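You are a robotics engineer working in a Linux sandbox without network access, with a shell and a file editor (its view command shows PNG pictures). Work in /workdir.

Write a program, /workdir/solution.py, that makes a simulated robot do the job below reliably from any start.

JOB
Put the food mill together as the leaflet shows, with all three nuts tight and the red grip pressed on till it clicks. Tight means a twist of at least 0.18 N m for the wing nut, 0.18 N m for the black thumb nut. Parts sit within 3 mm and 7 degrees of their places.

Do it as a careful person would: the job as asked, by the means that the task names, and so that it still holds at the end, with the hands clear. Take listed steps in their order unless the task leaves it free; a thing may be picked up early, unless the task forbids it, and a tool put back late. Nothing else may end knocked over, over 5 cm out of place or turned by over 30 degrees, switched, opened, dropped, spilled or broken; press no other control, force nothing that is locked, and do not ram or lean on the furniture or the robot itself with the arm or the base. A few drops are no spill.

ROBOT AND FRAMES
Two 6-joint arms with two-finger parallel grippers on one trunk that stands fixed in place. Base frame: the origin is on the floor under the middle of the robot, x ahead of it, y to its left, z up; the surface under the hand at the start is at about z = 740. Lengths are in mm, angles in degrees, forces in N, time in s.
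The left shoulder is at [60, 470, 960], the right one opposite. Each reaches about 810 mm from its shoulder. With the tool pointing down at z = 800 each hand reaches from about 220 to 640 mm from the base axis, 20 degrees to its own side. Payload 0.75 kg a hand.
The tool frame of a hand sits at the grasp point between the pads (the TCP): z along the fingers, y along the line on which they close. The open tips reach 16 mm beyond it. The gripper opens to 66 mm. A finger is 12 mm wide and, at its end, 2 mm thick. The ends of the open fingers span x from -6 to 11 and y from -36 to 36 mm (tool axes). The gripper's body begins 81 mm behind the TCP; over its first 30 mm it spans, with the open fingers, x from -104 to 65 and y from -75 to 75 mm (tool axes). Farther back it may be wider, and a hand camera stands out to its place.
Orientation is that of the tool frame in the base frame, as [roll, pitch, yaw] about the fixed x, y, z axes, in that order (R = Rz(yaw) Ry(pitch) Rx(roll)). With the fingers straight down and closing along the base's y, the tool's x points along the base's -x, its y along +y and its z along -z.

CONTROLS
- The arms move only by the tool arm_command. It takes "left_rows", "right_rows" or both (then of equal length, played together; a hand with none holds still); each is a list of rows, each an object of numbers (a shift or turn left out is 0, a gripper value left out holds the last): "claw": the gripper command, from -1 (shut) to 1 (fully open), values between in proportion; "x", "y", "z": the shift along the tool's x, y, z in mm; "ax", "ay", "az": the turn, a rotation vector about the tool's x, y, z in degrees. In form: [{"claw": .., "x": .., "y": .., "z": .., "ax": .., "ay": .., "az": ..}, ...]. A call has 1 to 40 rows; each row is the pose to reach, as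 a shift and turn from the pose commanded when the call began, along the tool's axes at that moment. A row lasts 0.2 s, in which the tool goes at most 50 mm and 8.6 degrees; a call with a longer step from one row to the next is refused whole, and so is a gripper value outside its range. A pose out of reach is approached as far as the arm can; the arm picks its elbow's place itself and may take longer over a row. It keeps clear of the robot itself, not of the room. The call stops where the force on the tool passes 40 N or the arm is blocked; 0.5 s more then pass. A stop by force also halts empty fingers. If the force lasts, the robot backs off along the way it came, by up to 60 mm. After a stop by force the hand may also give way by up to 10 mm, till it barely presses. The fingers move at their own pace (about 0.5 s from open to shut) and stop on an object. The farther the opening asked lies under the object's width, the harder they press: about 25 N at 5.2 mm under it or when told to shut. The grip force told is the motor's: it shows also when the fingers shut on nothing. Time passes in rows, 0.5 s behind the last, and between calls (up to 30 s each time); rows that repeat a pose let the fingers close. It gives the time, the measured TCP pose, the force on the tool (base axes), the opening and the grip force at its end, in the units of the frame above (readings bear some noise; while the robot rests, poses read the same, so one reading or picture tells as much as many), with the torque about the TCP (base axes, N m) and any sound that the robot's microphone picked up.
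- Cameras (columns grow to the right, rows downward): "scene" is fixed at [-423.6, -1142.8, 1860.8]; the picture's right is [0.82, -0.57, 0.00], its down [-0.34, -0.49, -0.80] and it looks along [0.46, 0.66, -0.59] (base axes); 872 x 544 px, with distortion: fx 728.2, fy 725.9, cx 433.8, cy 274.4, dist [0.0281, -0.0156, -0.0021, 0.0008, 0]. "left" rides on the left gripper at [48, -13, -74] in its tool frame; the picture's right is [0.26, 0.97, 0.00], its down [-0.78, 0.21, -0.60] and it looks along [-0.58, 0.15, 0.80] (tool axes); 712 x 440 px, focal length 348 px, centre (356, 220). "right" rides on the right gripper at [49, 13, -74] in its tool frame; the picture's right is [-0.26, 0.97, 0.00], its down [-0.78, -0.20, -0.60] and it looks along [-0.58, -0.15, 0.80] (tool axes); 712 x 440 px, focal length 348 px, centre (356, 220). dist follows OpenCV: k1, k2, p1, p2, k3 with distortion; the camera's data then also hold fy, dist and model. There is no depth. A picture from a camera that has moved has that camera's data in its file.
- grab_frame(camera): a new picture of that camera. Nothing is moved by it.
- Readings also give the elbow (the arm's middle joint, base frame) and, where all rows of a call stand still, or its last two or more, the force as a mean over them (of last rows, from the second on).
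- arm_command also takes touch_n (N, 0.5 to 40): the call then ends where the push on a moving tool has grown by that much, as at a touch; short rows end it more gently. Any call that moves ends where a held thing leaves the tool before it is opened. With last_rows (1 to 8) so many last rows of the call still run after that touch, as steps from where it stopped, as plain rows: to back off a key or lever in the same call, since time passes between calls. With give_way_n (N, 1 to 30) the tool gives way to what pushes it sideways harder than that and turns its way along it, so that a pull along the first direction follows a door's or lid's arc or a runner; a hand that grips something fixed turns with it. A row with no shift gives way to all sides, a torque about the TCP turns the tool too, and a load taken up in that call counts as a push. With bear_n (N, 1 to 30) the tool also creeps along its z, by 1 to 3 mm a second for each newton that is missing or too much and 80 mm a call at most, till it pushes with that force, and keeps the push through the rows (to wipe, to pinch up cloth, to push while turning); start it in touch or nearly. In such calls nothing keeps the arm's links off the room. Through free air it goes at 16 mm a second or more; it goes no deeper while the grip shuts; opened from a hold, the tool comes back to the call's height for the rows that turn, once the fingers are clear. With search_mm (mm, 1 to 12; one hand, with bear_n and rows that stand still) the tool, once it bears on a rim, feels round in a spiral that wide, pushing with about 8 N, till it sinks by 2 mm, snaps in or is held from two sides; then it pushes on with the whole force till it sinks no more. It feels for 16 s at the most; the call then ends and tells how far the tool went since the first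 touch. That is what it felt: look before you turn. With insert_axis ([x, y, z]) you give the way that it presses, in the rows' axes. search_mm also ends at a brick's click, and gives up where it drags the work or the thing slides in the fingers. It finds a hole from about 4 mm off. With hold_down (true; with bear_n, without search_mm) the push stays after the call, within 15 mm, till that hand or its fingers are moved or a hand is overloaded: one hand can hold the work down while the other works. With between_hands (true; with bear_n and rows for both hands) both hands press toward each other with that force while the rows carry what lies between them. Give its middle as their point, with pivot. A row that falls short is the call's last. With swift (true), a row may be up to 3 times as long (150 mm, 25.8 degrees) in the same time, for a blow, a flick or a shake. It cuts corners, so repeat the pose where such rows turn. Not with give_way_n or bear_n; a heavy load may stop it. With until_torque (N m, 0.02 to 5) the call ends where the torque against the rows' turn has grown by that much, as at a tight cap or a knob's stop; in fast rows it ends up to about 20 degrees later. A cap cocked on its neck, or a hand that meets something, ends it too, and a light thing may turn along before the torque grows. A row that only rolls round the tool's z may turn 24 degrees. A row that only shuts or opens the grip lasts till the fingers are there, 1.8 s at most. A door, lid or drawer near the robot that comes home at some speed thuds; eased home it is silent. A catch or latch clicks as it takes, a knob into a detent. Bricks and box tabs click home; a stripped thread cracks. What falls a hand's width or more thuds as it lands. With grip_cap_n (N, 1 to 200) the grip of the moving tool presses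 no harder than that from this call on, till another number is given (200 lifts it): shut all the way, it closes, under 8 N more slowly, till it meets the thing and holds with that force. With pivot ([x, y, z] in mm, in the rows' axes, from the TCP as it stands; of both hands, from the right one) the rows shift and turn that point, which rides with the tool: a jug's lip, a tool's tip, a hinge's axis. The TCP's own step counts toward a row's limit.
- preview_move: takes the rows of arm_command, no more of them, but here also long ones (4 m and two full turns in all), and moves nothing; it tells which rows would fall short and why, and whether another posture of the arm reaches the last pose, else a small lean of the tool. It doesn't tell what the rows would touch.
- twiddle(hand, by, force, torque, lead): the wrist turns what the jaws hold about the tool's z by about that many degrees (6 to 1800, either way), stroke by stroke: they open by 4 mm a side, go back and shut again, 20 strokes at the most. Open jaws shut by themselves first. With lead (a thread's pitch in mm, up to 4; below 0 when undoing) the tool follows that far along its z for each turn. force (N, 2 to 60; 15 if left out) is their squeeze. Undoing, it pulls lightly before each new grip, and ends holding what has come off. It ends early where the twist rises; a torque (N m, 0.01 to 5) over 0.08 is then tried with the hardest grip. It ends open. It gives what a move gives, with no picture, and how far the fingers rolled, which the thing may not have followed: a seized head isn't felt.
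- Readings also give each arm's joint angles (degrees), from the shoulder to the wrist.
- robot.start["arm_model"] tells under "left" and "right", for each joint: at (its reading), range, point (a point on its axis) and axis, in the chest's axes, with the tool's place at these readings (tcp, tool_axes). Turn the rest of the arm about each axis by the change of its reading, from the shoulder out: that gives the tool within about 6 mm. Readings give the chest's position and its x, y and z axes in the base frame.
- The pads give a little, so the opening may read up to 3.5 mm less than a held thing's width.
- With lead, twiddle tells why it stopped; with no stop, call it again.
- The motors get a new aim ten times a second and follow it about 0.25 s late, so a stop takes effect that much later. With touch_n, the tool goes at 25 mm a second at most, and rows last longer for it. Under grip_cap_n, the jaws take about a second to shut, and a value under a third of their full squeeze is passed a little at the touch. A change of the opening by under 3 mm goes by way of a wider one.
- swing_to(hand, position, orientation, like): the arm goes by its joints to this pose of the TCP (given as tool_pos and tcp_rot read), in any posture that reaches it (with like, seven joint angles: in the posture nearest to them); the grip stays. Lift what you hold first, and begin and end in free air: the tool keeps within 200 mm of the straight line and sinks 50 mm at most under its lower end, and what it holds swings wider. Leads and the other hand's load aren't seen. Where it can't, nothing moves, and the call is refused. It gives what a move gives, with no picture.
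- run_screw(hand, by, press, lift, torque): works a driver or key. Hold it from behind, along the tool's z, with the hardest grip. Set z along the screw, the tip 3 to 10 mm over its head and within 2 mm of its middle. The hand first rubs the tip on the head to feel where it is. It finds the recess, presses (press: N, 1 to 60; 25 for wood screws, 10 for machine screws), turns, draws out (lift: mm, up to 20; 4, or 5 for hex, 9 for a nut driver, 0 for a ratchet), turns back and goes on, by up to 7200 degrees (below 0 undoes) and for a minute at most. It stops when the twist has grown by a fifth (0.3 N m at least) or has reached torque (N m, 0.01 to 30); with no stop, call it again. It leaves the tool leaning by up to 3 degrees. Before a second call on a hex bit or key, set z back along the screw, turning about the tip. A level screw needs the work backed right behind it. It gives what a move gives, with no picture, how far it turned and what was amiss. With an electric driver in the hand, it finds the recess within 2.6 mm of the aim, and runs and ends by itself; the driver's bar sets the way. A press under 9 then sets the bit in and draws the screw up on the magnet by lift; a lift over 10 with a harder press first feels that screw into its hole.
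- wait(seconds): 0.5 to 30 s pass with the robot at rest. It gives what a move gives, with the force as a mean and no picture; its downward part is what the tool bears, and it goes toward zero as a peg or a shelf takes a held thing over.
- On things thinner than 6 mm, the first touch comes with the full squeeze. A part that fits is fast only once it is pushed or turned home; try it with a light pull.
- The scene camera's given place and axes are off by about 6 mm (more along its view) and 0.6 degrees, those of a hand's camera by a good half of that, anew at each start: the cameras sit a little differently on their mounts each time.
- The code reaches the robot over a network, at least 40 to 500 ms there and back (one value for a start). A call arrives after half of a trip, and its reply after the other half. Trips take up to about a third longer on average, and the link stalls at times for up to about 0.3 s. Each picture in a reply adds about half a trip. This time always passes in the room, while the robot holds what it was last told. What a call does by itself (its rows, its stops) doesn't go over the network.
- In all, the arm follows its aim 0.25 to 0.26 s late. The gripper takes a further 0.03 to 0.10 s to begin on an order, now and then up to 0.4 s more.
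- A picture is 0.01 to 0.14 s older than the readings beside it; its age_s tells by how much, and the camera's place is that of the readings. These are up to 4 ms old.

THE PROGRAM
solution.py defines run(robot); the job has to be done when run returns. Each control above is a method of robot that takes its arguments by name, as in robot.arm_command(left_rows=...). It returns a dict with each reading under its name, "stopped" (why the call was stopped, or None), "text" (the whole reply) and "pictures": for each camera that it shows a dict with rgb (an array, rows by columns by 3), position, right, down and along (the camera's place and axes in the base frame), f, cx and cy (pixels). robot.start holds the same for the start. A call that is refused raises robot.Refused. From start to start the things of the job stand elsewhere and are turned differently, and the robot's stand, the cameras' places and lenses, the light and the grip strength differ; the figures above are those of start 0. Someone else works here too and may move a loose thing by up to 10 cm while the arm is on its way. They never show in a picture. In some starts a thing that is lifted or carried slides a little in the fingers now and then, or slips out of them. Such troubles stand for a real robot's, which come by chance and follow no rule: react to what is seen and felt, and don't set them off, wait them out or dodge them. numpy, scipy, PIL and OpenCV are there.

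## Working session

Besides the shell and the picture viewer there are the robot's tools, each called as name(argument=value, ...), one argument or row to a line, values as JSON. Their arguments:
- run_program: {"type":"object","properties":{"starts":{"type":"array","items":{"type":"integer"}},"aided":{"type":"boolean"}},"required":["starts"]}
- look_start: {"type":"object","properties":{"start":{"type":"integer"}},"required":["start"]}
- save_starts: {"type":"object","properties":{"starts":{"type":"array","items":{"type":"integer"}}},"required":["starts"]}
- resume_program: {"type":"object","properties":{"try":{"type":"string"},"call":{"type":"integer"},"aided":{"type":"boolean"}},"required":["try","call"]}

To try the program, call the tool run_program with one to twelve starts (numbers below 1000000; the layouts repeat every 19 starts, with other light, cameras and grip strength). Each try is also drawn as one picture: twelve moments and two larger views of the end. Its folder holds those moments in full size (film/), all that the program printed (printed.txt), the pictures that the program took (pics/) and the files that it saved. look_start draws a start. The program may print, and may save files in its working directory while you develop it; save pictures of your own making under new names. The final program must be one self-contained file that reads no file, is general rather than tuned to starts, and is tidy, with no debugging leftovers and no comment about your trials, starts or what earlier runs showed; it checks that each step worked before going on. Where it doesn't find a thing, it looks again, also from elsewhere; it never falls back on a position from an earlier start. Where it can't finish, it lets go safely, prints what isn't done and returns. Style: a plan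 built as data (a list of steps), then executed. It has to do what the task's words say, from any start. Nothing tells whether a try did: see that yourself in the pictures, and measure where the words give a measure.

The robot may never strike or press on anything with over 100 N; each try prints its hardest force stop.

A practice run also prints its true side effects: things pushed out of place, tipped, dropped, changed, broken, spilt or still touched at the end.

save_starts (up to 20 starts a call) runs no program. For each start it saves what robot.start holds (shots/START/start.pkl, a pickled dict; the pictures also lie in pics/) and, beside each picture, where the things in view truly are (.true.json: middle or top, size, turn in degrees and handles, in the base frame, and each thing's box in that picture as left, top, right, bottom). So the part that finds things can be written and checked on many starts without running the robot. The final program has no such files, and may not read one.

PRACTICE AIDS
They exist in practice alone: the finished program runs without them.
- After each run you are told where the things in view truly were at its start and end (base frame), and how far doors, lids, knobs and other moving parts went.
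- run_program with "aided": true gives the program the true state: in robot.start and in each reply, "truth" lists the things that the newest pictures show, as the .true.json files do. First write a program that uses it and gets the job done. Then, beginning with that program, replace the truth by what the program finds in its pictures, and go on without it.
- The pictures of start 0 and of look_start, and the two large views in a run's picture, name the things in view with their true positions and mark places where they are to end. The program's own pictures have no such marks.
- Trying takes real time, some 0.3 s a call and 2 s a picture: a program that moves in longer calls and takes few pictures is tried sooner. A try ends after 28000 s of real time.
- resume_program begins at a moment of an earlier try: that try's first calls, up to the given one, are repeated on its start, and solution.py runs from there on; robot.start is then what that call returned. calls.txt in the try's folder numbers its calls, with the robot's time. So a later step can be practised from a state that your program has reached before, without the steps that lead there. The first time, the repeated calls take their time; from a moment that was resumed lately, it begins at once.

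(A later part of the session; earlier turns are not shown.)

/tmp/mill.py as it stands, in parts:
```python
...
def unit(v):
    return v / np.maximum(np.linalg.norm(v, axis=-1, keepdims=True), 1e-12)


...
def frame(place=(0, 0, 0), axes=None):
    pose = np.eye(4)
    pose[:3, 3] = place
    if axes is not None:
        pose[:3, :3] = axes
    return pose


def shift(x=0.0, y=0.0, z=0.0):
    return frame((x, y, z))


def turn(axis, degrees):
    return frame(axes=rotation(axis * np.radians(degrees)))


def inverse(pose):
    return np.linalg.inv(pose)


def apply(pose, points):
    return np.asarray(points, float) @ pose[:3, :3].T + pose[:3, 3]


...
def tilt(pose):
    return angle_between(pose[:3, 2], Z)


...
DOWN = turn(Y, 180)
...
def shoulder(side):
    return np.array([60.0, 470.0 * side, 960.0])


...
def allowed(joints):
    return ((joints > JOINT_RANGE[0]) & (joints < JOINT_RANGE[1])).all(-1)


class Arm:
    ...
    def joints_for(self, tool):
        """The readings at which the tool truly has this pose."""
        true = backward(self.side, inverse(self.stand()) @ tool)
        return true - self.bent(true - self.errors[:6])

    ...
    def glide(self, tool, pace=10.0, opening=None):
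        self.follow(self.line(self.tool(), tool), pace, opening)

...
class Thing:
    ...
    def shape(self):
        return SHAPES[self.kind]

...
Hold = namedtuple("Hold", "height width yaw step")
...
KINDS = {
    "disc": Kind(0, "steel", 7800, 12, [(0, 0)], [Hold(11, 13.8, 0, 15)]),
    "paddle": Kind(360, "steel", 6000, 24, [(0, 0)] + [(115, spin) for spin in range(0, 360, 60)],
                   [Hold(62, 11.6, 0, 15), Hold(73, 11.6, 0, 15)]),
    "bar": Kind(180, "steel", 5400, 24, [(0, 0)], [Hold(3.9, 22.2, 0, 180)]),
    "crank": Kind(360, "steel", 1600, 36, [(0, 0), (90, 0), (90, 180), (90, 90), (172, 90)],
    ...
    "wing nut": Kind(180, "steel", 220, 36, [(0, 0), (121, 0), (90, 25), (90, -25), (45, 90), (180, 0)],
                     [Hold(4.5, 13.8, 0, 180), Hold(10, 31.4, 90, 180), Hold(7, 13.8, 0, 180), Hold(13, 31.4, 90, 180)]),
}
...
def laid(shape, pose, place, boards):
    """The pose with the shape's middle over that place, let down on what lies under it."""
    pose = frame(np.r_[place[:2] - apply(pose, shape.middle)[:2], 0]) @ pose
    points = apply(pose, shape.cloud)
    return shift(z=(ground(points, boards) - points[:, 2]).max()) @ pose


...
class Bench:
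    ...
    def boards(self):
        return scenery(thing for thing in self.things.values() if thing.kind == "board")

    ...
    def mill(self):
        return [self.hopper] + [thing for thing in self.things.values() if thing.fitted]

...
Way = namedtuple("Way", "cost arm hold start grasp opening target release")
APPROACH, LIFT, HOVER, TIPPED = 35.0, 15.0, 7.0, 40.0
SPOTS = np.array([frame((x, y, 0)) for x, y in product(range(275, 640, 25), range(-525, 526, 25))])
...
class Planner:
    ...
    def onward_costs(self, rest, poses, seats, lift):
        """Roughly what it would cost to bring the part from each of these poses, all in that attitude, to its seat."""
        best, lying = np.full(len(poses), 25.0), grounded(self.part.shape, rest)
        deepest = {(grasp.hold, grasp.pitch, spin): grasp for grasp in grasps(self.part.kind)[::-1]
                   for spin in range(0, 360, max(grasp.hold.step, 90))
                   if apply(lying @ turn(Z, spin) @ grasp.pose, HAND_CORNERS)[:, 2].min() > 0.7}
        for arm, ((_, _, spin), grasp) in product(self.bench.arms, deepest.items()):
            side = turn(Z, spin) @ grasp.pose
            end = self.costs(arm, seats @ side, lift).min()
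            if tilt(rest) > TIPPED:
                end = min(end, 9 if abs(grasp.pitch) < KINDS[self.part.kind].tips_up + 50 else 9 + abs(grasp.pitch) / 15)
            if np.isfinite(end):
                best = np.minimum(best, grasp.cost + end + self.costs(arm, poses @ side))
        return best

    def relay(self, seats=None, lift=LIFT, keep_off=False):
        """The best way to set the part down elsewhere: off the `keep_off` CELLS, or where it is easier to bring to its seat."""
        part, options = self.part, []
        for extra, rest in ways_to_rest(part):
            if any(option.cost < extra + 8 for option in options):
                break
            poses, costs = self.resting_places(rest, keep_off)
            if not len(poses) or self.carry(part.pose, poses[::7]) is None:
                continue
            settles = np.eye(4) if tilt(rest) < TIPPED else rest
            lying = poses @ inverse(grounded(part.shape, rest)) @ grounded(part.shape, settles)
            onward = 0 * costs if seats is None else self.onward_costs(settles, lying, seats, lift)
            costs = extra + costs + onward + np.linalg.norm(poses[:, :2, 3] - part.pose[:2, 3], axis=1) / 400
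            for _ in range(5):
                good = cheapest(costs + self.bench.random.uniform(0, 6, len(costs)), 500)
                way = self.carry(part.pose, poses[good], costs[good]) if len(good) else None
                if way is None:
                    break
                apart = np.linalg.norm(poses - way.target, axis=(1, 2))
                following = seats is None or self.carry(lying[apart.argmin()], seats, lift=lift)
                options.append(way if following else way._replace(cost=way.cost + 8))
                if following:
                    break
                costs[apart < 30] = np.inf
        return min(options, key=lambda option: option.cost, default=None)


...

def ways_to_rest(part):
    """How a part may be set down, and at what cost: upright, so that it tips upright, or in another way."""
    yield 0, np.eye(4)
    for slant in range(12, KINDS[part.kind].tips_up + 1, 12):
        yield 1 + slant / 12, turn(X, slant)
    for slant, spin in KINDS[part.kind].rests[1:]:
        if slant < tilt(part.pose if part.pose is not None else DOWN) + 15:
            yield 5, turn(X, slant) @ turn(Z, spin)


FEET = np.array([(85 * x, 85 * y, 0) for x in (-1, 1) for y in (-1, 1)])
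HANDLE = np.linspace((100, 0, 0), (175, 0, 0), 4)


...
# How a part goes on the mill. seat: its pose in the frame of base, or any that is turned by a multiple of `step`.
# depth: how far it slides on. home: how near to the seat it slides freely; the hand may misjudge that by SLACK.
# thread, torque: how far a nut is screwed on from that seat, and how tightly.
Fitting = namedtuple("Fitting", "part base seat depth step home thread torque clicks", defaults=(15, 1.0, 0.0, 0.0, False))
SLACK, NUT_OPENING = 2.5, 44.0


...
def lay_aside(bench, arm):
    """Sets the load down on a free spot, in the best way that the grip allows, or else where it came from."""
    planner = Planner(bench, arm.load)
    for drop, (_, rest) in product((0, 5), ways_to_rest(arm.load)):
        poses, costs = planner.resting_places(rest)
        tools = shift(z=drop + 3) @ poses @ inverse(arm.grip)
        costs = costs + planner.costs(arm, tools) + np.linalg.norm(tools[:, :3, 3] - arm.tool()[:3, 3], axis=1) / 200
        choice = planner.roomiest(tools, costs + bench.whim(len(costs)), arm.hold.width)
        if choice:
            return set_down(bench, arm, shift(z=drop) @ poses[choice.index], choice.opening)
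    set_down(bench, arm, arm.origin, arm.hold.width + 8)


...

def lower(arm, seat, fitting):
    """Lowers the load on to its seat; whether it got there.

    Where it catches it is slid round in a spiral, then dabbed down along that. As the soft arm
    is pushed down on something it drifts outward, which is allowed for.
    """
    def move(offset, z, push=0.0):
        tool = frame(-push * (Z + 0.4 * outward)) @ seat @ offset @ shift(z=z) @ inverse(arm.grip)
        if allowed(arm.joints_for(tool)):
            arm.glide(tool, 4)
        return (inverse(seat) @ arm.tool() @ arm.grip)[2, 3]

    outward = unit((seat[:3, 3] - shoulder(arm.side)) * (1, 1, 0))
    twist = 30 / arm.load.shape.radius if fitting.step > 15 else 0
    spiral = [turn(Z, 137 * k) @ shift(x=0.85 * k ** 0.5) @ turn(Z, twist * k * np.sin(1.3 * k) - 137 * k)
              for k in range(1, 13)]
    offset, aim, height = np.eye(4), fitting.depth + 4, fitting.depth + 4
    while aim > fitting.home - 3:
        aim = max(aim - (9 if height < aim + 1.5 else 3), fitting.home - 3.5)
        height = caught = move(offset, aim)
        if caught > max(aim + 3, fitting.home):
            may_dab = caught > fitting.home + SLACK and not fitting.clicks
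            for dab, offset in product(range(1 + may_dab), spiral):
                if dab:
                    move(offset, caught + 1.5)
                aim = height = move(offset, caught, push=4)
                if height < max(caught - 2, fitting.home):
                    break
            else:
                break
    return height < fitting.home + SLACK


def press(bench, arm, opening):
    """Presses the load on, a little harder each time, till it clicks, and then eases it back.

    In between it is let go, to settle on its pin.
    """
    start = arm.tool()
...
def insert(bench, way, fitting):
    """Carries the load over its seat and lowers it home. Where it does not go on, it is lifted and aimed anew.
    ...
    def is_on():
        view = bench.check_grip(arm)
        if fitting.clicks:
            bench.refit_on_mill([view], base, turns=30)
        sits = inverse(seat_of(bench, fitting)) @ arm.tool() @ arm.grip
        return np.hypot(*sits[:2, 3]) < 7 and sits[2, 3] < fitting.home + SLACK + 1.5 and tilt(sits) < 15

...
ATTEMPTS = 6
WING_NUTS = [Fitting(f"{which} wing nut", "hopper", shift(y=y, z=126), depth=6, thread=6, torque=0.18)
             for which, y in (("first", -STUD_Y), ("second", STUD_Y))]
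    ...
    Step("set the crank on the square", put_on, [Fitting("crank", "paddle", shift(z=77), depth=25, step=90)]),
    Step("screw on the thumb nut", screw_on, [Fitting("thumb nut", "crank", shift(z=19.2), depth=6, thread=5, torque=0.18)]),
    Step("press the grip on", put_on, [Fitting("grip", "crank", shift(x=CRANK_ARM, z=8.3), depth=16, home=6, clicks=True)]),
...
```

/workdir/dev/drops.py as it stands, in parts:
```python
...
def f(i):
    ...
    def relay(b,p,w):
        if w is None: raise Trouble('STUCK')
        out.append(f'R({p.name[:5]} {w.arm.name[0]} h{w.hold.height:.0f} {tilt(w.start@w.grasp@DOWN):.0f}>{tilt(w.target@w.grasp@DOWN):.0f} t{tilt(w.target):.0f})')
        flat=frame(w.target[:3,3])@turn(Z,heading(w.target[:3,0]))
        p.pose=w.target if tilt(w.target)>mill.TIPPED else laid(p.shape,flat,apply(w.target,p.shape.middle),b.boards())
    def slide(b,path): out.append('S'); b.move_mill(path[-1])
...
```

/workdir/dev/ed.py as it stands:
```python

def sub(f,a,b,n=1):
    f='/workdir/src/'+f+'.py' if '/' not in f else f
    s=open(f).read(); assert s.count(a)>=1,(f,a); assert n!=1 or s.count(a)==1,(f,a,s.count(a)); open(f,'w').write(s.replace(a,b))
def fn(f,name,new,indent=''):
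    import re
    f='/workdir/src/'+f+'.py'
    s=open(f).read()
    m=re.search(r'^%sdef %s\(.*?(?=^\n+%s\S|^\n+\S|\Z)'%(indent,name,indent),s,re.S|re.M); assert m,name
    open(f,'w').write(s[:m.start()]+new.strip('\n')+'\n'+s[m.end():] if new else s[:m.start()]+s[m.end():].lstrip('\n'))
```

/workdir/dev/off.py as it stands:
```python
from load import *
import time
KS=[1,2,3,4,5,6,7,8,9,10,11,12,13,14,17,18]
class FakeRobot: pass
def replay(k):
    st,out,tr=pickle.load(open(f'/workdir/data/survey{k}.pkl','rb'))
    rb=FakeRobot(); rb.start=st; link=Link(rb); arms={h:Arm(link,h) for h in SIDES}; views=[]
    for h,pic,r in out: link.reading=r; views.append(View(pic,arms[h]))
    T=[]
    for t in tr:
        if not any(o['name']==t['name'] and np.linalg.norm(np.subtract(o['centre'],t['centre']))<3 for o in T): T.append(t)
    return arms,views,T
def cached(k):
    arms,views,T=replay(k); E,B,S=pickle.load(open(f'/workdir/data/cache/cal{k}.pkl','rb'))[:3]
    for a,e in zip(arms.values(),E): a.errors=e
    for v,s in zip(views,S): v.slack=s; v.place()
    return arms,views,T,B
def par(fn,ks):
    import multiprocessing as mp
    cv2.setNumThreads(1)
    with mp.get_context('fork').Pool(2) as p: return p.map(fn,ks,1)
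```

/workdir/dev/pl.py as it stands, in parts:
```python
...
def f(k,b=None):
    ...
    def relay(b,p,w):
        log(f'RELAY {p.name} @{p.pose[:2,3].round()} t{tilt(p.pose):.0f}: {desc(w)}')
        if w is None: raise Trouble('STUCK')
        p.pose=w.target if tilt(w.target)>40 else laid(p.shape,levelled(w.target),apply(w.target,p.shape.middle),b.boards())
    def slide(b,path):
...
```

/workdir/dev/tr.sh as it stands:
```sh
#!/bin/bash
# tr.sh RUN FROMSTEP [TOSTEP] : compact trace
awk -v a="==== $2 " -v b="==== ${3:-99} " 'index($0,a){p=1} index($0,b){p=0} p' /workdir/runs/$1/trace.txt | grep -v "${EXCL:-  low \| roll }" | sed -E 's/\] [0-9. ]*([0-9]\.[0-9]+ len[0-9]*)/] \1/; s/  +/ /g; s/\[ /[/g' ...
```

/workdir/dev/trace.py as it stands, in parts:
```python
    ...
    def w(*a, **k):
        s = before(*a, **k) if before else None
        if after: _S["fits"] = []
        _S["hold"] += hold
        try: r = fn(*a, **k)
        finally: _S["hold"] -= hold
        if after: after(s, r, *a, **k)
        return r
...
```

View /tmp/a.png

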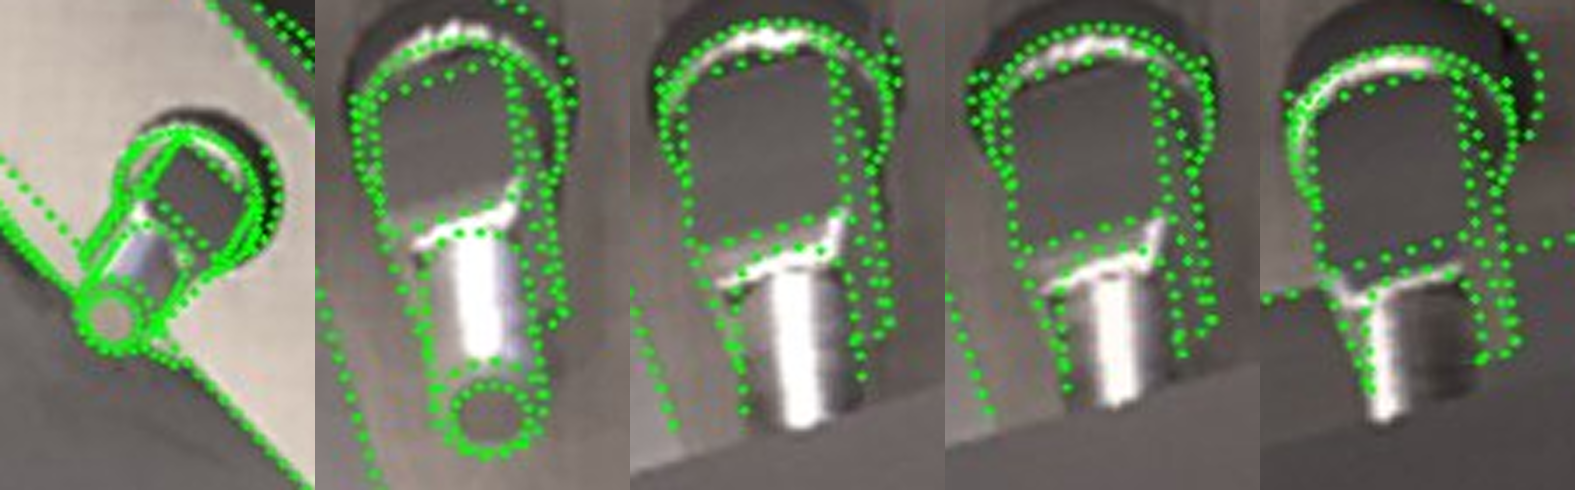

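```bash
cd /workdir && export OMP_NUM_THREADS=1 OPENBLAS_NUM_THREADS=1 && python - <<'E'
import sys; sys.path.insert(0,'dev')
from ed import *
fn('h_plan','ways_to_rest','''
def ways_to_rest(part):
    """How a part may be set down: the cost, the attitude in which it is let go, and the one in which it comes to rest."""
    kind, now = KINDS[part.kind], tilt(DOWN if part.pose is None else part.pose)
    for slant in range(0, kind.tips_up + 1, 12):
        yield (slant > 0) + slant / 12, turn(X, slant), np.eye(4)
    for slant, spin in kind.rests[1:]:
        rest = turn(X, slant) @ turn(Z, spin)
        if slant < now + 15:
            yield 5, rest, rest
        if slant < now - 45 and kind.period < 360:
            yield 6, turn(X, 20) @ rest, rest
''')
sub('h_plan','for extra, rest in ways_to_rest(part):','for extra, rest, settles in ways_to_rest(part):')
sub('h_plan','''            settles = np.eye(4) if tilt(rest) < TIPPED else rest
''','')
sub('h_plan','if tilt(rest) > TIPPED:','if tilt(rest) > 1:')
sub('h_plan','APPROACH, LIFT, HOVER, TIPPED = 35.0, 15.0, 7.0, 40.0','APPROACH, LIFT, HOVER = 35.0, 15.0, 7.0')
sub('i_job','for drop, (_, rest) in product','for drop, (_, rest, _) in product')
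sub('f_parts','''Hold(7, 13.8, 0, 180), Hold(13, 31.4, 90, 180)]),''','''Hold(7, 13.8, 0, 180), Hold(13, 31.4, 90, 180),
                      Hold(11, 30.6, 65, 180), Hold(11, 30.6, 115, 180)]),''')
fn('i_job','lower','''
def lower(arm, seat, fitting):
    """Lowers the load on to its seat; whether it got there.

    Where it catches it is slid round in a spiral, then dabbed down along a wider one. As the soft arm
    is pushed down on something it drifts outward, which is allowed for.
    """
    def place():
        return (inverse(seat) @ arm.tool() @ arm.grip)[:3, 3]

    def move(offset, z, push=0.0):
        tool = frame(-push * (Z + 0.4 * outward)) @ seat @ centre @ offset @ shift(z=z) @ inverse(arm.grip)
        if allowed(arm.joints_for(tool)):
            arm.glide(tool, 4)
        return place()[2]

    outward = unit((seat[:3, 3] - shoulder(arm.side)) * (1, 1, 0))
    twist = 30 / arm.load.shape.radius if fitting.step > 15 else 0
    centre, spacing, spin = np.eye(4), 0.85, np.eye(4)
    aim = height = fitting.depth + 4
    while aim > fitting.home - 3:
        aim = max(aim - (9 if height < aim + 1.5 else 3), fitting.home - 3.5)
        height = caught = move(spin, aim)
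        if caught > max(aim + 3, fitting.home):
            dabs = 24 if caught > fitting.home + fitting.slack and not fitting.clicks else 0
            for number, k in enumerate([*range(1, 13), *range(1, dabs + 1)]):
                spin = turn(Z, twist * min(k, 12) * np.sin(1.3 * k))
                offset = frame(apply(turn(Z, 137 * k), spacing * k ** 0.5 * X)) @ spin
                if number >= 12:
                    move(offset, caught + 1.5)
                aim = height = move(offset, caught, push=4)
                if height < max(caught - 2, fitting.home):
                    centre, spacing = shift(*place()[:2]), 0.6
                    break
            else:
                break
    return height < fitting.home + fitting.slack
''')
sub('i_job','''# depth: how far it slides on. home: how near to the seat it slides freely; the hand may misjudge that by SLACK.
# thread, torque: how far a nut is screwed on from that seat, and how tightly.
Fitting = namedtuple("Fitting", "part base seat depth step home thread torque clicks", defaults=(15, 1.0, 0.0, 0.0, False))
SLACK, NUT_OPENING = 2.5, 44.0
''','''# depth: how far it slides on. home: the height over the seat at which it is surely on; up to slack higher it may be.
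# thread, torque: how far a nut is screwed on from that seat, and how tightly.
Fitting = namedtuple("Fitting", "part base seat depth step home slack thread torque clicks",
                     defaults=(15, 1.0, 2.5, 0.0, 0.0, False))
NUT, NUT_OPENING = {"depth": 6, "home": 2.6, "slack": 0.9, "torque": 0.18}, 44.0
''')
sub('i_job','fitting.home + SLACK + 1.5','fitting.home + fitting.slack + 1.5')
sub('i_job','shift(y=y, z=126), depth=6, thread=6, torque=0.18)','shift(y=y, z=126), thread=6, **NUT)')
sub('i_job','shift(z=19.2), depth=6, thread=5, torque=0.18)','shift(z=19.2), thread=5, **NUT)')
sub('/workdir/dev/drops.py','tilt(w.target)>mill.TIPPED else','tilt(w.target)>40 else')
sub('/workdir/dev/drops.py',"        flat=","        if p.kind!='crank' and tilt(w.target)>40 and min(abs(tilt(w.target)-s) for s,_ in KINDS[p.kind].rests)>.5:\n            ax=np.cross(Z,w.target[:3,2]); p.pose=laid(p.shape,turn(unit(ax),-20)@w.target,apply(w.target,p.shape.middle),b.boards()); return\n        flat=")
E
grep -n "SLACK\|TIPPED" src/*.py; for k in 11 7; do echo "== $k"; timeout 280 python dev/drops.py $k 20 | cut -c1-190; done
```

```text
== 11
  1 ok 103 (80,0) @[ 666. -388.] 0s => r c2.5 h27 40>42
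  0 ok 101 (180,0) @[ 570. -145.] 3s R(grip r h27 40>42 t100) => r c2.0 h27 52>28
  3 ok 107 (80,0) @[ 285. -105.] 0s => r c3.5 h27 3>77
  2 ok 106 (180,0) @[299. -49.] 3s R(grip r h27 47>35 t100) => r c3.6 h27 10>70
  4 ok 108 (180,0) @[275. -61.] 3s R(grip r h27 40>42 t100) => r c2.0 h27 52>28
  6 ok 110 (180,0) @[ 394. -133.] 2s R(grip r h27 47>35 t100) => r c1.9 h27 52>28
  7 ok 111 (180,0) @[ 469. -225.] 3s R(grip r h27 26>55 t100) => r c3.4 h27 34>49
  8 ok 118 (180,0) @[ 586. -352.] 11s R(grip r h27 5>5 t180) R(grip r h27 40>40 t100) => r c2.0 h27 52>28
  9 ok t95 (180,0) @[573.  -8.] 3s R(grip r h27 40>42 t100) => r c2.1 h27 53>27
 10 ok t96 (180,0) @[ 394. -221.] 5s R(grip r h27 40>40 t100) => r c3.4 h27 24>55
 11 ok t97 (80,0) @[ 314. -292.] 0s => r c2.1 h27 53>27
  5 ok 109 (180,0) @[ 454. -106.] 29s R(grip r h27 5>5 t180) R(grip r h27 5>5 t180) R(grip r h27 5>5 t180) R(grip r h27 12>12 t180) R(grip r h27 5>5 t180) R(grip r h27 40>42 t100) X:the grip
 12 ok 115 (180,0) @[ 498. -311.] 3s R(grip r h27 26>55 t100) => r c2.0 h27 52>28
 13 ok 116 (180,0) @[ 363. -262.] 3s R(grip r h27 26>54 t100) => r c2.1 h27 52>28
 14 ok 117 (80,0) @[270. 166.] 3s R(grip l h27 29>29 t80) => l c2.7 h27 47>35
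 16 ok 123 (180,0) @[ 464. -413.] 3s R(grip r h27 33>47 t100) => r c2.6 h27 45>35
 15 ok 119 (180,0) @[ 319. -176.] 3s R(grip r h27 47>33 t100) => r c2.0 h27 45>35
 18 ok 125 (180,0) @[ 358. -124.] 3s R(grip r h27 40>42 t100) => l c3.0 h27 45>35
 19 ok 126 (180,0) @[ 342. -127.] 2s R(grip r h27 40>40 t100) => l c3.0 h27 45>35
 17 ok 124 (180,0) @[ 488. -157.] 30s R(grip r h27 5>5 t180) R(grip r h27 5>5 t180) R(grip r h27 5>5 t180) R(grip r h27 5>5 t180) R(grip r h27 26>55 t100) => r c2.4 h27 38>42
== 7
  1 ok 103 (90,-25) @[ 572. -197.] 8s => r c7.8 h11 48>42
  2 ok 106 (180,0) @[376. -78.] 23s R(first r h4 12>41 t141) => r c5.5 h10 30>91
  3 ok 107 (180,0) @[ 552. -150.] 27s R(first r h4 12>41 t141) => r c5.7 h10 16>105
  0 ok 101 (180,0) @[ 306. -490.] 80s R(first r h11 40>50 t90) => r c7.5 h11 41>49
  4 ok 108 (180,0) @[ 671. -328.] 46s R(first r h10 26>33 t121) => r c6.0 h10 30>91
  6 ok 110 (90,-25) @[ 378. -168.] 20s => r c8.5 h11 27>63
  7 ok 111 (45,90) @[ 596. -198.] 1s => r c2.0 h4 38>7
  8 ok 118 (45,90) @[ 465. -346.] 1s => r c3.8 h4 3>42
  5 FAIL 109 (45,90) @[598. -59.] 72s S S S S S S S S X:the first wing S S S S S X:no hand can ta X:no hand can ta
 10 ok t96 (45,90) @[ 450. -208.] 1s => r c1.3 h4 38>7
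  9 ok t95 (180,0) @[ 599. -209.] 34s R(first r h10 26>33 t121) => r c5.5 h10 16>105
 12 ok 115 (45,90) @[ 553. -298.] 1s => r c2.3 h4 10>35
 13 ok 116 (180,0) @[308. -86.] 42s R(first r h10 33>33 t180) R(first r h4 26>46 t141) S S => l c6.8 h10 30>91
 14 ok 117 (121,0) @[ 311. -285.] 7s R(first r h10 5>5 t121) => r c5.5 h10 30>91
 15 ok 119 (180,0) @[ 508. -169.] 38s R(first r h10 40>19 t121) => r c5.4 h10 30>91
 16 ok 121 (90,-25) @[ 592. -302.] 7s => r c13.1 h11 22>112
 17 ok 123 (45,90) @[ 572. -126.] 1s => r c4.8 h4 18>63
 18 ok 124 (45,90) @[ 475. -204.] 0s => r c2.3 h4 10>35
 19 ok 125 (90,-25) @[ 466. -132.] 7s => r c7.9 h11 48>42
 11 ok t97 (121,0) @[ 367. -135.] 118s S R(first r h10 9>9 t121) R(first r h10 9>9 t121) R(first r h10 2>2 t121) R(first r h10 9>9 t121) R(first r h10 9>9 t121) X:the first wing R(first r h1
```

```bash
cd /workdir && export OMP_NUM_THREADS=1 OPENBLAS_NUM_THREADS=1 && for k in 3 4 5 2; do echo "== $k"; timeout 140 python dev/drops.py $k 16 | cut -c1-170; done
```

```text
== 3
  1 ok 103 (115,0) @[356. 448.] 1s => l c6.2 h62 52>63
  2 ok 106 (115,300) @[578. 341.] 3s R(paddl l h62 43>84 t0) => l c0.2 h62 0>0
  3 ok 107 (115,0) @[538. 413.] 0s => l c4.9 h62 59>56
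  0 ok 101 (115,180) @[426. 528.] 5s R(paddl l h62 43>84 t0) => l c0.2 h62 0>0
  4 ok 108 (115,240) @[379. 485.] 0s => l c5.4 h62 54>63
  5 ok 109 (115,300) @[521. 330.] 4s => l c7.1 h73 47>70
  6 ok 110 (115,120) @[556. 409.] 4s R(paddl l h62 48>77 t0) => l c0.2 h62 0>0
  8 ok 118 (115,240) @[493. 527.] 0s => l c5.2 h62 52>63
  9 ok t95 (115,240) @[407. 406.] 0s => l c5.1 h62 54>63
  7 ok 111 (115,300) @[593. 480.] 2s R(paddl l h62 3>55 t115) => l c5.8 h62 52>63
 10 ok t96 (115,240) @[559. 281.] 3s R(paddl l h62 30>30 t115) => l c5.4 h62 52>63
 11 ok t97 (115,0) @[486. 304.] 3s R(paddl l h62 34>84 t0) => l c0.3 h62 0>0
 12 ok 115 (115,180) @[656. 285.] 3s R(paddl l h73 38>91 t0) => l c0.3 h62 7>7
 14 ok 117 (115,240) @[520. 421.] 0s => l c5.2 h62 54>63
 13 ok 116 (115,300) @[585. 287.] 4s R(paddl l h62 30>84 t24) => l c0.3 h62 0>0
 15 ok 119 (115,120) @[389. 546.] 4s R(paddl l h73 43>84 t0) => l c0.3 h62 0>0
== 4
  1 ok 103 (90,0) @[492. 398.] 1s => l c3.5 h31 50>42
  0 ok 101 (90,0) @[358. 292.] 1s => l c3.5 h31 50>42
  3 ok 107 (90,0) @[365. 415.] 1s => l c3.5 h31 50>42
  2 ok 106 (90,0) @[469. 520.] 1s => l c4.3 h31 43>49
  4 ok 108 (90,0) @[556. 397.] 0s => l c3.2 h31 48>42
  6 ok 110 (90,0) @[456. 266.] 0s => l c3.8 h31 41>49
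  5 ok 109 (90,0) @[517. 489.] 1s => l c3.9 h31 41>49
  7 ok 111 (90,0) @[628. 403.] 1s => l c4.3 h31 43>49
  8 ok 118 (90,0) @[331. 250.] 1s => l c4.0 h31 50>42
  9 ok t95 (90,0) @[412. 400.] 1s => l c3.8 h31 41>49
 10 ok t96 (90,0) @[375. 404.] 1s => l c3.6 h31 50>42
 11 ok t97 (90,0) @[545.  78.] 0s => l c3.9 h31 50>42
 13 ok 116 (90,0) @[648. 128.] 1s => l c6.0 h31 43>49
 12 ok 115 (90,0) @[389. 465.] 1s => l c4.0 h31 50>42
 15 ok 119 (90,0) @[662. 324.] 1s => l c3.8 h31 41>49
 14 ok 117 (90,0) @[686. 234.] 8s R(sleev l h31 30>30 t90) => l c5.1 h21 43>49
== 5
  1 ok 103 (0,0) @[ 400. -463.] 0s => r c2.4 h4 14>14
  2 ok 106 (0,0) @[ 444. -311.] 0s => r c4.7 h4 28>27
  3 ok 107 (0,0) @[ 434. -328.] 0s => r c3.7 h4 28>28
  4 ok 108 (0,0) @[ 603. -435.] 0s => r c2.5 h4 14>14
  5 ok 109 (0,0) @[ 610. -331.] 0s => r c4.5 h4 28>28
  6 ok 110 (0,0) @[ 550. -274.] 0s R(bar r h4 0>0 t0) => r c4.4 h4 28>28
  7 ok 111 (0,0) @[ 486. -349.] 0s => r c1.5 h4 0>0
  8 ok 118 (0,0) @[ 560. -177.] 0s => r c3.5 h4 21>21
  9 ok t95 (0,0) @[ 379. -230.] 0s => r c4.7 h4 28>28
 10 ok t96 (0,0) @[ 538. -505.] 0s => r c3.0 h4 14>14
 11 ok t97 (0,0) @[ 426. -447.] 0s => r c2.8 h4 14>14
 12 ok 115 (0,0) @[ 482. -483.] 0s => r c3.0 h4 21>21
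 13 ok 116 (0,0) @[ 452. -454.] 0s => r c2.9 h4 21>21
 14 ok 117 (0,0) @[ 546. -330.] 0s => r c4.2 h4 21>21
 15 ok 119 (0,0) @[ 413. -245.] 0s => r c2.2 h4 14>14
  0 FAIL 101 (0,0) @[ 682. -396.] 34s S S S S S S S X:the bar could  S S S S S S S X:the bar could  S S S S S S S S X:the bar could 
== 2
  1 ok 103 (0,0) @[453. 276.] 0s => l c0.4 h11 0>0
  0 ok 101 (0,0) @[395. 290.] 0s => l c0.3 h11 0>0
  2 ok 106 (0,0) @[365. 382.] 0s => l c0.4 h11 7>7
  3 ok 107 (0,0) @[371. 381.] 0s => l c0.3 h11 7>7
  5 ok 109 (0,0) @[382. 408.] 0s => l c0.3 h11 7>7
  4 ok 108 (0,0) @[345. 230.] 0s => l c0.4 h11 0>0
  6 ok 110 (0,0) @[364. 372.] 0s => l c0.4 h11 0>0
  7 ok 111 (0,0) @[451. 245.] 0s => l c0.9 h11 14>14
  8 ok 118 (0,0) @[622. 411.] 0s => l c0.4 h11 7>7
  9 ok t95 (0,0) @[336. 356.] 0s => l c0.4 h11 0>0
 10 ok t96 (0,0) @[379. 240.] 0s => l c0.3 h11 7>7
 11 ok t97 (0,0) @[383. 355.] 0s => l c0.4 h11 0>0
 12 ok 115 (0,0) @[368. 268.] 0s => l c0.4 h11 0>0
 13 ok 116 (0,0) @[428. 356.] 0s => l c0.3 h11 7>7
 14 ok 117 (0,0) @[416. 333.] 0s => l c0.4 h11 7>7
 15 ok 119 (0,0) @[354. 329.] 0s => l c0.4 h11 7>7
```

```bash
cd /workdir && export OMP_NUM_THREADS=1 OPENBLAS_NUM_THREADS=1 && for f in runs/035_*/trace.txt; do echo "$(basename $(dirname $f)) $(grep -o 'heard.*' $f | tr '\n' ' ') $(grep 'eased' $f | sed -E 's/.*F/F/; s/  +/ /g') $(grep 'inspect grip' $f | tail -1 | sed -E 's/.*inspect grip//; s/  +/ /g; s/(0\.[0-9]+ )+len[0-9]+//')"; done | cut -c1-210; echo; EXCL=XXX dev/tr.sh 035_start127 11 12 | tail -32
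```

```text
035_start115 heard: snap  F [-10.4 -11.2 -2.5]  [-0.1 0.4 -0.6 0.1 0.6 74.2]  | true-off [-1.7 -0.3 2.9] tilt 1 z [871.0, 910.0]
035_start116 heard: snap  F [ 3.2 3.2 -7.1]  [ 1. 0.1 -1.1 -0.7 -0.3 149.4]  | true-off [-0.9 2.9 1. ] tilt 0 z [872.0, 910.0]
035_start117 heard: snap  F [-6.6 6.6 -2. ]  [ 0.8 -0. -0.2 -0.8 -0.1 135. ]  | true-off [-1.2 2.1 2.2] tilt 1 z [871.0, 910.0]
035_start119 heard: snap  F [ 8.2 4.2 -7.8]  [ 2.9 0.6 -1.1 -1.2 -0.2 -135.3]  | true-off [-4.9 -5.3 2.2] tilt 2 z [870.0, 909.0]
035_start121   
035_start123 heard: snap  F [ 8.8 15.8 -3.1]  [ 0.7 -0.4 0.5 1. -1.1 -179.5]  | true-off [ 1.2 -2.3 1.3] tilt 0 z [872.0, 910.0]
035_start124 heard: snap  F [13.7 14.6 -1.6]  [ 3.3 1.5 -1.3 -0.2 0.6 77.1]  | true-off [ 1.9 -10. 1.1] tilt 2 z [870.0, 909.0]
035_start125 heard: snap  F [ 3.7 -3.5 -6.4]  [ 1.2 0. 0.1 -0.3 -0.4 90.3]  | true-off [1.3 3.2 2.1] tilt 0 z [872.0, 910.0]
035_start126 heard: snap  F [ 2. -2.9 -6.7]  [ 0.7 -0.1 -0.7 -0.6 0.1 73.7]  | true-off [0.9 0.5 2.5] tilt 1 z [870.0, 909.0]
035_start127 heard: snap  F [ 9.3 13.6 -1.6]  [ 0.6 0.2 -0.7 -0.2 0. 9.8]  | true-off [2.1 3.8 2.2] tilt 1 z [871.0, 910.0]
035_start131 heard: snap  F [-1.8 -3.6 -0.3]  [ 1.4 -0.1 -2.3 0.3 0.7 101.6]  | true-off [7.4 1.5 0.9] tilt 2 z [870.0, 909.0]
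035_start132 heard: snap  F [-5.7 9.1 0.4]  [ 3.3 0.5 -2.3 0.5 1.5 59.7]  | true-off [ 1.8 -0.5 3.1] tilt 2 z [869.0, 908.0]

[564 1390s] track True [0.9 -0.3 1.9 0.1 0.1 -0.2] z2.5 best 0.70 first 0.70 len936
[564 1390s] on mill crank [-0. 0.1 0. -0. 0. -0.1] best 0.46 len775
[571 1401s] settle [0.6 0.8 2. ]
[572 1403s] low [1.4 1. 2.1 0. 0.1 -0.3] z 148.0 F [1.5 2.7 5. ]
[573 1406s] low [1.7 1.4 4.8 0.6 -0.3 -0.3] z 147.7 F [12. 14.9 1.8]
[574 1408s] low [2.4 1.4 3.5 0.3 -0.6 0. ] z 147.2 F [1.8 0.4 6.1]
[575 1410s] low [1.2 1.6 3.9 0.4 -0.4 0.1] z 147.6 F [11. 15.1 3. ]
[576 1412s] low [-0.3 0.9 3.8 0.3 -0.2 0.2] z 147.5 F [-6.9 -7.6 2.2]
[577 1413s] low [4.1 0.8 3.2 0.5 -0.8 0.3] z 147.0 F [6.9 9.7 10.9]
[578 1415s] low [-0.2 1.4 3.6 0.3 -0.3 -0. ] z 147.3 F [10.4 14.5 1.7]
[579 1417s] low [1.9 -0.6 3.4 0.1 -0.2 0.1] z 147.1 F [-9.3 -11.8 1.2]
[580 1419s] low [2.8 0. 3.4 0.2 -0.5 0. ] z 147.1 F [12.2 14.9 1.4]
[581 1421s] low [-1.1 0.2 -0.2 -0.1 -0.1 0.2] z 143.5 F [-9.2 -12.2 -1.7]
[582 1423s] low [-0.4 1. 1.2 0.1 -0.2 0.2] z 138.5 F [-5.9 -7.3 1.1]
[582 1423s] lower -> True 3.6 F [-5.9 -7.3 1.1]
[583 1423s] grip o26.0 [-0. 0.1 -0. -0.2 -0. 0. ] best 0.69 first 0.68 len520
[583 1423s] on mill crank [-0.8 -1.1 -0. 0. -0. 2. ] best 0.35 len786
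[584 1425s] press [419.4 -16.4 878.3] t0.6 o26.0 F [-3.8 -3.8 1.7] [-0.2 0.1 -0.1]
[585 1426s] press [419.8 -16.3 877.1] t0.6 o26.0 F [-4.2 -3.9 2.1] [-0.2 0.1 -0. ]
[586 1428s] press [420.5 -15.5 876.8] t0.8 o26.0 F [0.2 1.5 2.6] [-0.3 0.1 -0. ]
[587 1429s] press [420.1 -15.2 876.2] t0.7 o26.0 F [-0.2 -1.1 3. ] [-0.2 0.2 -0.1]
[588 1430s] press [420.8 -14.6 875.2] t1.0 o26.0 F [-0.3 1.1 3.9] [-0.2 0.2 0. ]
[589 1431s] press [421.4 -15.4 873.8] t0.8 o26.0 F [-2.1 -1.7 3.6] [-0.2 0.2 -0.1]
[590 1432s] press [422.8 -15.1 872.8] t1.0 o26.0 F [2.7 2.8 4.9] [-0.2 0.2 -0. ]
[591 1433s] press [423.7 -15.2 872.8] t1.1 o26.0 F [1. 0.8 5.6] [-0.2 0.2 -0.1]
[592 1434s] heard: snap
[592 1434s] press [423.4 -15.3 871.5] t1.1 o26.0 F [4.6 5. 7.8] [-0.2 0.3 0.1]
[593 1438s] eased [419.5 -16.5 873.1] F [9.3 13.6 -1.6]
[593 1438s] let go grip [419.5 -16.5 873.1] t1
[600 1452s] mill True [-1.1 -1.6 -1.3 -0.5 0.2 0.1] 0.69 len4039
[600 1452s] on mill crank [-0.8 0.3 0. 0. 0. 2.8] best 0.60 len707
[600 1452s] inspect grip [0.6 0.2 -0.7 -0.2 0. 9.8] 0.71 len599 | true-off [2.1 3.8 2.2] tilt 1 z [871.0, 910.0]
```

```bash
cd /workdir && export OMP_NUM_THREADS=1 OPENBLAS_NUM_THREADS=1 && cat > dev/ends.py <<'E'
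# ends.py 'RUNGLOB' : true offsets from the hopper's axis at the starts of steps 10, 11 and at the end (along, across the crank)
import glob,pickle,sys,os,numpy as np
for r in sorted(glob.glob(f'/workdir/runs/{sys.argv[1]}')):
    if not os.path.exists(r+'/state12.pkl') or not os.path.exists(r+'/state11.pkl'): continue
    ns=sorted(int(f[:4]) for f in os.listdir(r+'/ov') if f.endswith('pkl')); out=[]
    for k in (10,11,12):
        n0=pickle.load(open(f'{r}/state{k}.pkl','rb'))['n']; T={}
        for n in [n for n in ns if n<=n0][-2:]:
            for t in pickle.load(open(f'{r}/ov/{n:04d}.pkl','rb'))['truth']: T[t['name'].split()[-1] if 'thumb' not in t['name'] else 'thumb']=t
        try:
            h=T['hopper']; a=np.radians(h['yaw']+90); ax=np.array(h['centre'][:2])-38.7*np.array([np.cos(a),np.sin(a)])
            c=np.radians(T['crank']['yaw']); R=np.array([[np.cos(c),np.sin(c)],[-np.sin(c),np.cos(c)]])
            def o(n):
                if n not in T: return '-'
                d=R@(np.array(T[n]['centre'][:2])-ax); return f"{d[0]:.1f},{d[1]:.1f}"
            out.append(f"d {o('disc')} p t{T['paddle']['tilt']} c t{T['crank']['tilt']} z{T['crank']['foot_top_z'][1]:.0f}"+(f" th {o('thumb')}" if k>10 else '')+(f" g {o('grip')} z{T['grip']['foot_top_z'][0]:.0f}" if k>11 else ''))
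        except KeyError as e: out.append(f'no {e}')
    print(r[-3:],' | '.join(out))
E
python dev/ends.py '035*'; python dev/ends.py '034*'
```

```text
115 d -0.4,-0.0 p t0 c t3 z889 | d -0.7,1.2 p t0 c t0 z888 th -1.3,0.4 | d -1.3,0.4 p t1 c t1 z888 th -0.5,-0.2 g 68.3,0.5 z871
116 d -0.9,-1.2 p t0 c t3 z889 | d -2.0,-0.8 p t0 c t0 z888 th -2.0,-0.8 | d -1.1,-1.3 p t0 c t0 z888 th -1.1,-1.3 g 67.0,-1.3 z872
117 d 0.2,1.1 p t0 c t3 z889 | d 0.6,-0.1 p t0 c t0 z888 th 0.6,-0.1 | d 0.6,-0.1 p t1 c t1 z888 th 1.6,-0.3 g 69.1,-0.3 z871
119 d -0.8,0.7 p t0 c t3 z889 | d -0.6,1.4 p t0 c t0 z888 th -1.2,0.6 | d -0.6,1.4 p t2 c t2 z889 th 1.6,0.9 g 70.0,0.8 z870
123 d 0.2,0.4 p t0 c t3 z889 | d -0.2,2.1 p t0 c t0 z888 th -0.2,2.1 | d 0.5,1.4 p t0 c t0 z888 th 0.5,1.4 g 68.4,1.6 z872
124 d 0.1,1.3 p t1 c t4 z889 | d -0.8,-0.0 p t0 c t0 z888 th -2.2,-0.4 | d -0.8,-0.0 p t2 c t2 z889 th 1.4,-0.3 g 68.9,0.1 z870
125 d 0.3,-0.8 p t0 c t3 z889 | d 0.6,1.8 p t0 c t0 z888 th 0.2,0.9 | d -0.7,1.3 p t0 c t0 z888 th 0.2,0.9 g 68.2,1.2 z872
126 d -0.5,1.4 p t0 c t3 z889 | d -1.1,0.1 p t0 c t0 z888 th -0.2,-0.4 | d -1.1,0.1 p t1 c t1 z888 th 0.3,0.4 g 68.6,-1.0 z870
127 d 0.7,-1.2 p t0 c t3 z889 | d -0.4,0.6 p t0 c t0 z888 th 0.2,1.5 | d -0.9,-0.2 p t1 c t1 z888 th 1.3,-0.6 g 69.3,-0.5 z871
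131 d -0.7,0.2 p t0 c t3 z889 | d -0.8,-0.0 p t1 c t1 z888 th -0.8,-0.0 | d -1.6,0.6 p t2 c t2 z889 th 2.0,0.5 g 70.0,1.7 z870
132 d -1.0,-0.6 p t0 c t3 z889 | d -1.7,0.4 p t1 c t1 z888 th -0.4,0.9 | d -1.7,0.4 p t2 c t2 z889 th 1.9,0.8 g 69.9,0.9 z869
101 d 1.0,0.3 p t0 c t3 z889 | d -1.2,0.2 p t0 c t0 z888 th -1.2,0.2 | d -1.1,0.3 p t2 c t2 z889 th 1.7,0.2 g 69.6,0.4 z869
103 d 1.2,-1.2 p t0 c t3 z889 | d -1.1,0.1 p t0 c t0 z888 th -1.1,0.1 | d -1.1,0.1 p t0 c t0 z888 th -0.3,-0.4 g 67.2,-0.0 z871
106 d 0.1,0.3 p t0 c t3 z889 | d -2.0,0.7 p t0 c t0 z888 th -1.1,0.3 | d -2.0,0.7 p t2 c t2 z889 th 1.1,0.3 g 69.6,0.2 z869
107 d 0.3,0.1 p t0 c t3 z889 | d -1.2,1.7 p t0 c t0 z888 th -1.0,0.3 | d -0.8,-0.4 p t3 c t3 z889 th 2.3,-0.9 g 70.4,-1.1 z869
108 d 0.4,-0.3 p t0 c t3 z889 | d -1.6,1.1 p t0 c t0 z888 th -1.2,-0.2 | d -1.6,1.2 p t1 c t1 z888 th -0.7,0.7 g 67.4,0.6 z871
109 d 1.3,0.6 p t0 c t3 z889 | d -0.6,1.4 p t0 c t0 z888 th 0.1,2.2 | d -0.5,1.4 p t1 c t1 z889 th 1.6,0.8 g 69.6,0.3 z870
110 d 0.6,-0.5 p t0 c t3 z889 | d -1.2,0.6 p t0 c t0 z888 th -0.6,1.4 | d -1.2,0.7 p t0 c t0 z888 th -1.2,0.7 g 66.7,0.2 z872
111 d 0.7,1.7 p t0 c t3 z889 | d -1.7,-0.1 p t0 c t0 z888 th -0.7,-0.2 | d -1.7,-0.1 p t2 c t2 z889 th 1.4,0.5 g 69.8,0.2 z870
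118 d -0.1,0.3 p t0 c t3 z889 | d -1.2,0.0 p t1 c t1 z888 th -0.4,-0.6 | d -1.2,0.0 p t2 c t2 z889 th 1.6,0.4 g 69.4,0.7 z870
t95 d 1.2,1.3 p t0 c t3 z889 | d -0.0,0.8 p t0 c t0 z888 th -0.9,1.3 | d -0.5,-0.1 p t1 c t1 z888 th -0.5,-0.1 g 68.4,-0.4 z871
t96 d 0.3,0.3 p t0 c t3 z889 | d -1.7,0.8 p t0 c t0 z888 th -0.7,-0.3 | d -1.7,0.7 p t2 c t2 z889 th 1.3,0.6 g 69.4,0.3 z869
t97 d 1.1,0.2 p t0 c t3 z889 | d 0.5,1.3 p t0 c t0 z888 th 0.5,1.3 | d 0.6,1.2 p t0 c t0 z888 th 0.6,1.2 g 68.1,0.8 z872
```

```bash
cd /workdir && for r in 116 123 125 115 117 126 127 119 124 131 132; do echo -n "$r: "; EXCL=XXX dev/tr.sh 035_start$r 11 12 | awk '/lower ->/{lo=$0} /  ?press \[/{if(!f)f=$0; l=$0} /eased/{e=$0} /let go/{g=$0} /take grip/{t=$0} END{print t"|"lo"|"f"|"l"|"e"|"g}' | sed -E 's/\[[0-9]+ [0-9]+s\] //g; s/ F \[[^]]*\]( \[[^]]*\])?//g; s/take grip//; s/cost.*tilt//; s/open [0-9/]* //; s/ o2[0-9.]*//g; s/press//g'; done
```

```text
116:  right  14->14 to [395.8 8.6 873.3] t0|lower -> True 2.2| [397. 5.8 873.9] t1.1| [399.3 5.4 871.3] t1.2|eased [396.9 5.6 873.7]|let go grip [396.9 5.6 873.7] t1
123:  right  7->7 to [334.8 14.1 873.2] t0|lower -> True 4.0| [332.7 11.3 876.7] t2.9| [333.2 12.8 874.7] t2.5|eased [333. 12.4 876. ]|let go grip [333. 12.4 876. ] t2
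125:  left  21->21 to [414.8 49. 873.4] t0|lower -> True 2.9| [415.2 48.5 874.9] t0.2| [416.3 47.6 872. ] t0.3|eased [416.2 47.8 872.9]|let go grip [416.2 47.8 872.9] t0
115:  right  14->14 to [438.4 -19.6 873.7] t0|lower -> True 2.3| [439. -20.7 874.7] t0.3| [440. -21. 872.5] t0.3|eased [439.6 -20.4 873.1]|let go grip [439.6 -20.4 873.1] t1
117:  left  7->7 to [353.9 54.5 873. ] t0|lower -> True 2.3| [353.6 53.7 872.9] t0.3| [353.6 53.7 872.9] t0.3|eased [354.1 54.1 873.3]|let go grip [354.1 54.1 873.3] t0
126:  left  14->14 to [393. 46. 873.5] t0|lower -> True 2.4| [394.6 46.5 874.9] t0.2| [394.7 45.1 871.2] t0.2|eased [394.7 45.9 872.4]|let go grip [394.7 45.9 872.4] t0
127:  right  14->14 to [416. -16.1 873.2] t0|lower -> True 3.6| [419.4 -16.4 878.3] t0.6| [423.4 -15.3 871.5] t1.1|eased [419.5 -16.5 873.1]|let go grip [419.5 -16.5 873.1] t1
119:  right  5->77 to [400.3 -25.2 873.2] t0|lower -> True 3.0| [399.9 -28.5 871.8] t0.3| [403.1 -28.6 868.9] t0.7|eased [401.4 -29.3 869.8]|let go grip [401.4 -29.3 869.8] t0
124:  right  14->14 to [434.2 -14.3 873.4] t0|lower -> True 1.5| [435.9 -16.5 871.4] t0.2| [437. -16. 870.4] t0.4|eased [434.8 -16.1 871.5]|let go grip [434.8 -16.1 871.5] t0
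131:  right  14->14 to [397.8 6.9 873. ] t0|lower -> True 3.0| [399.1 6.5 874. ] t1.2| [401.8 5.6 871.3] t0.9|eased [401.7 6.3 871.9]|let go grip [401.7 6.3 871.9] t1
132:  left  14->14 to [385.3 -2.7 873.8] t0|lower -> True 3.4| [385.7 -2.6 876. ] t0.3| [386.1 -3.2 872.9] t0.2|eased [385.6 -3.1 873.3]|let go grip [385.6 -3.1 873.3] t0
```

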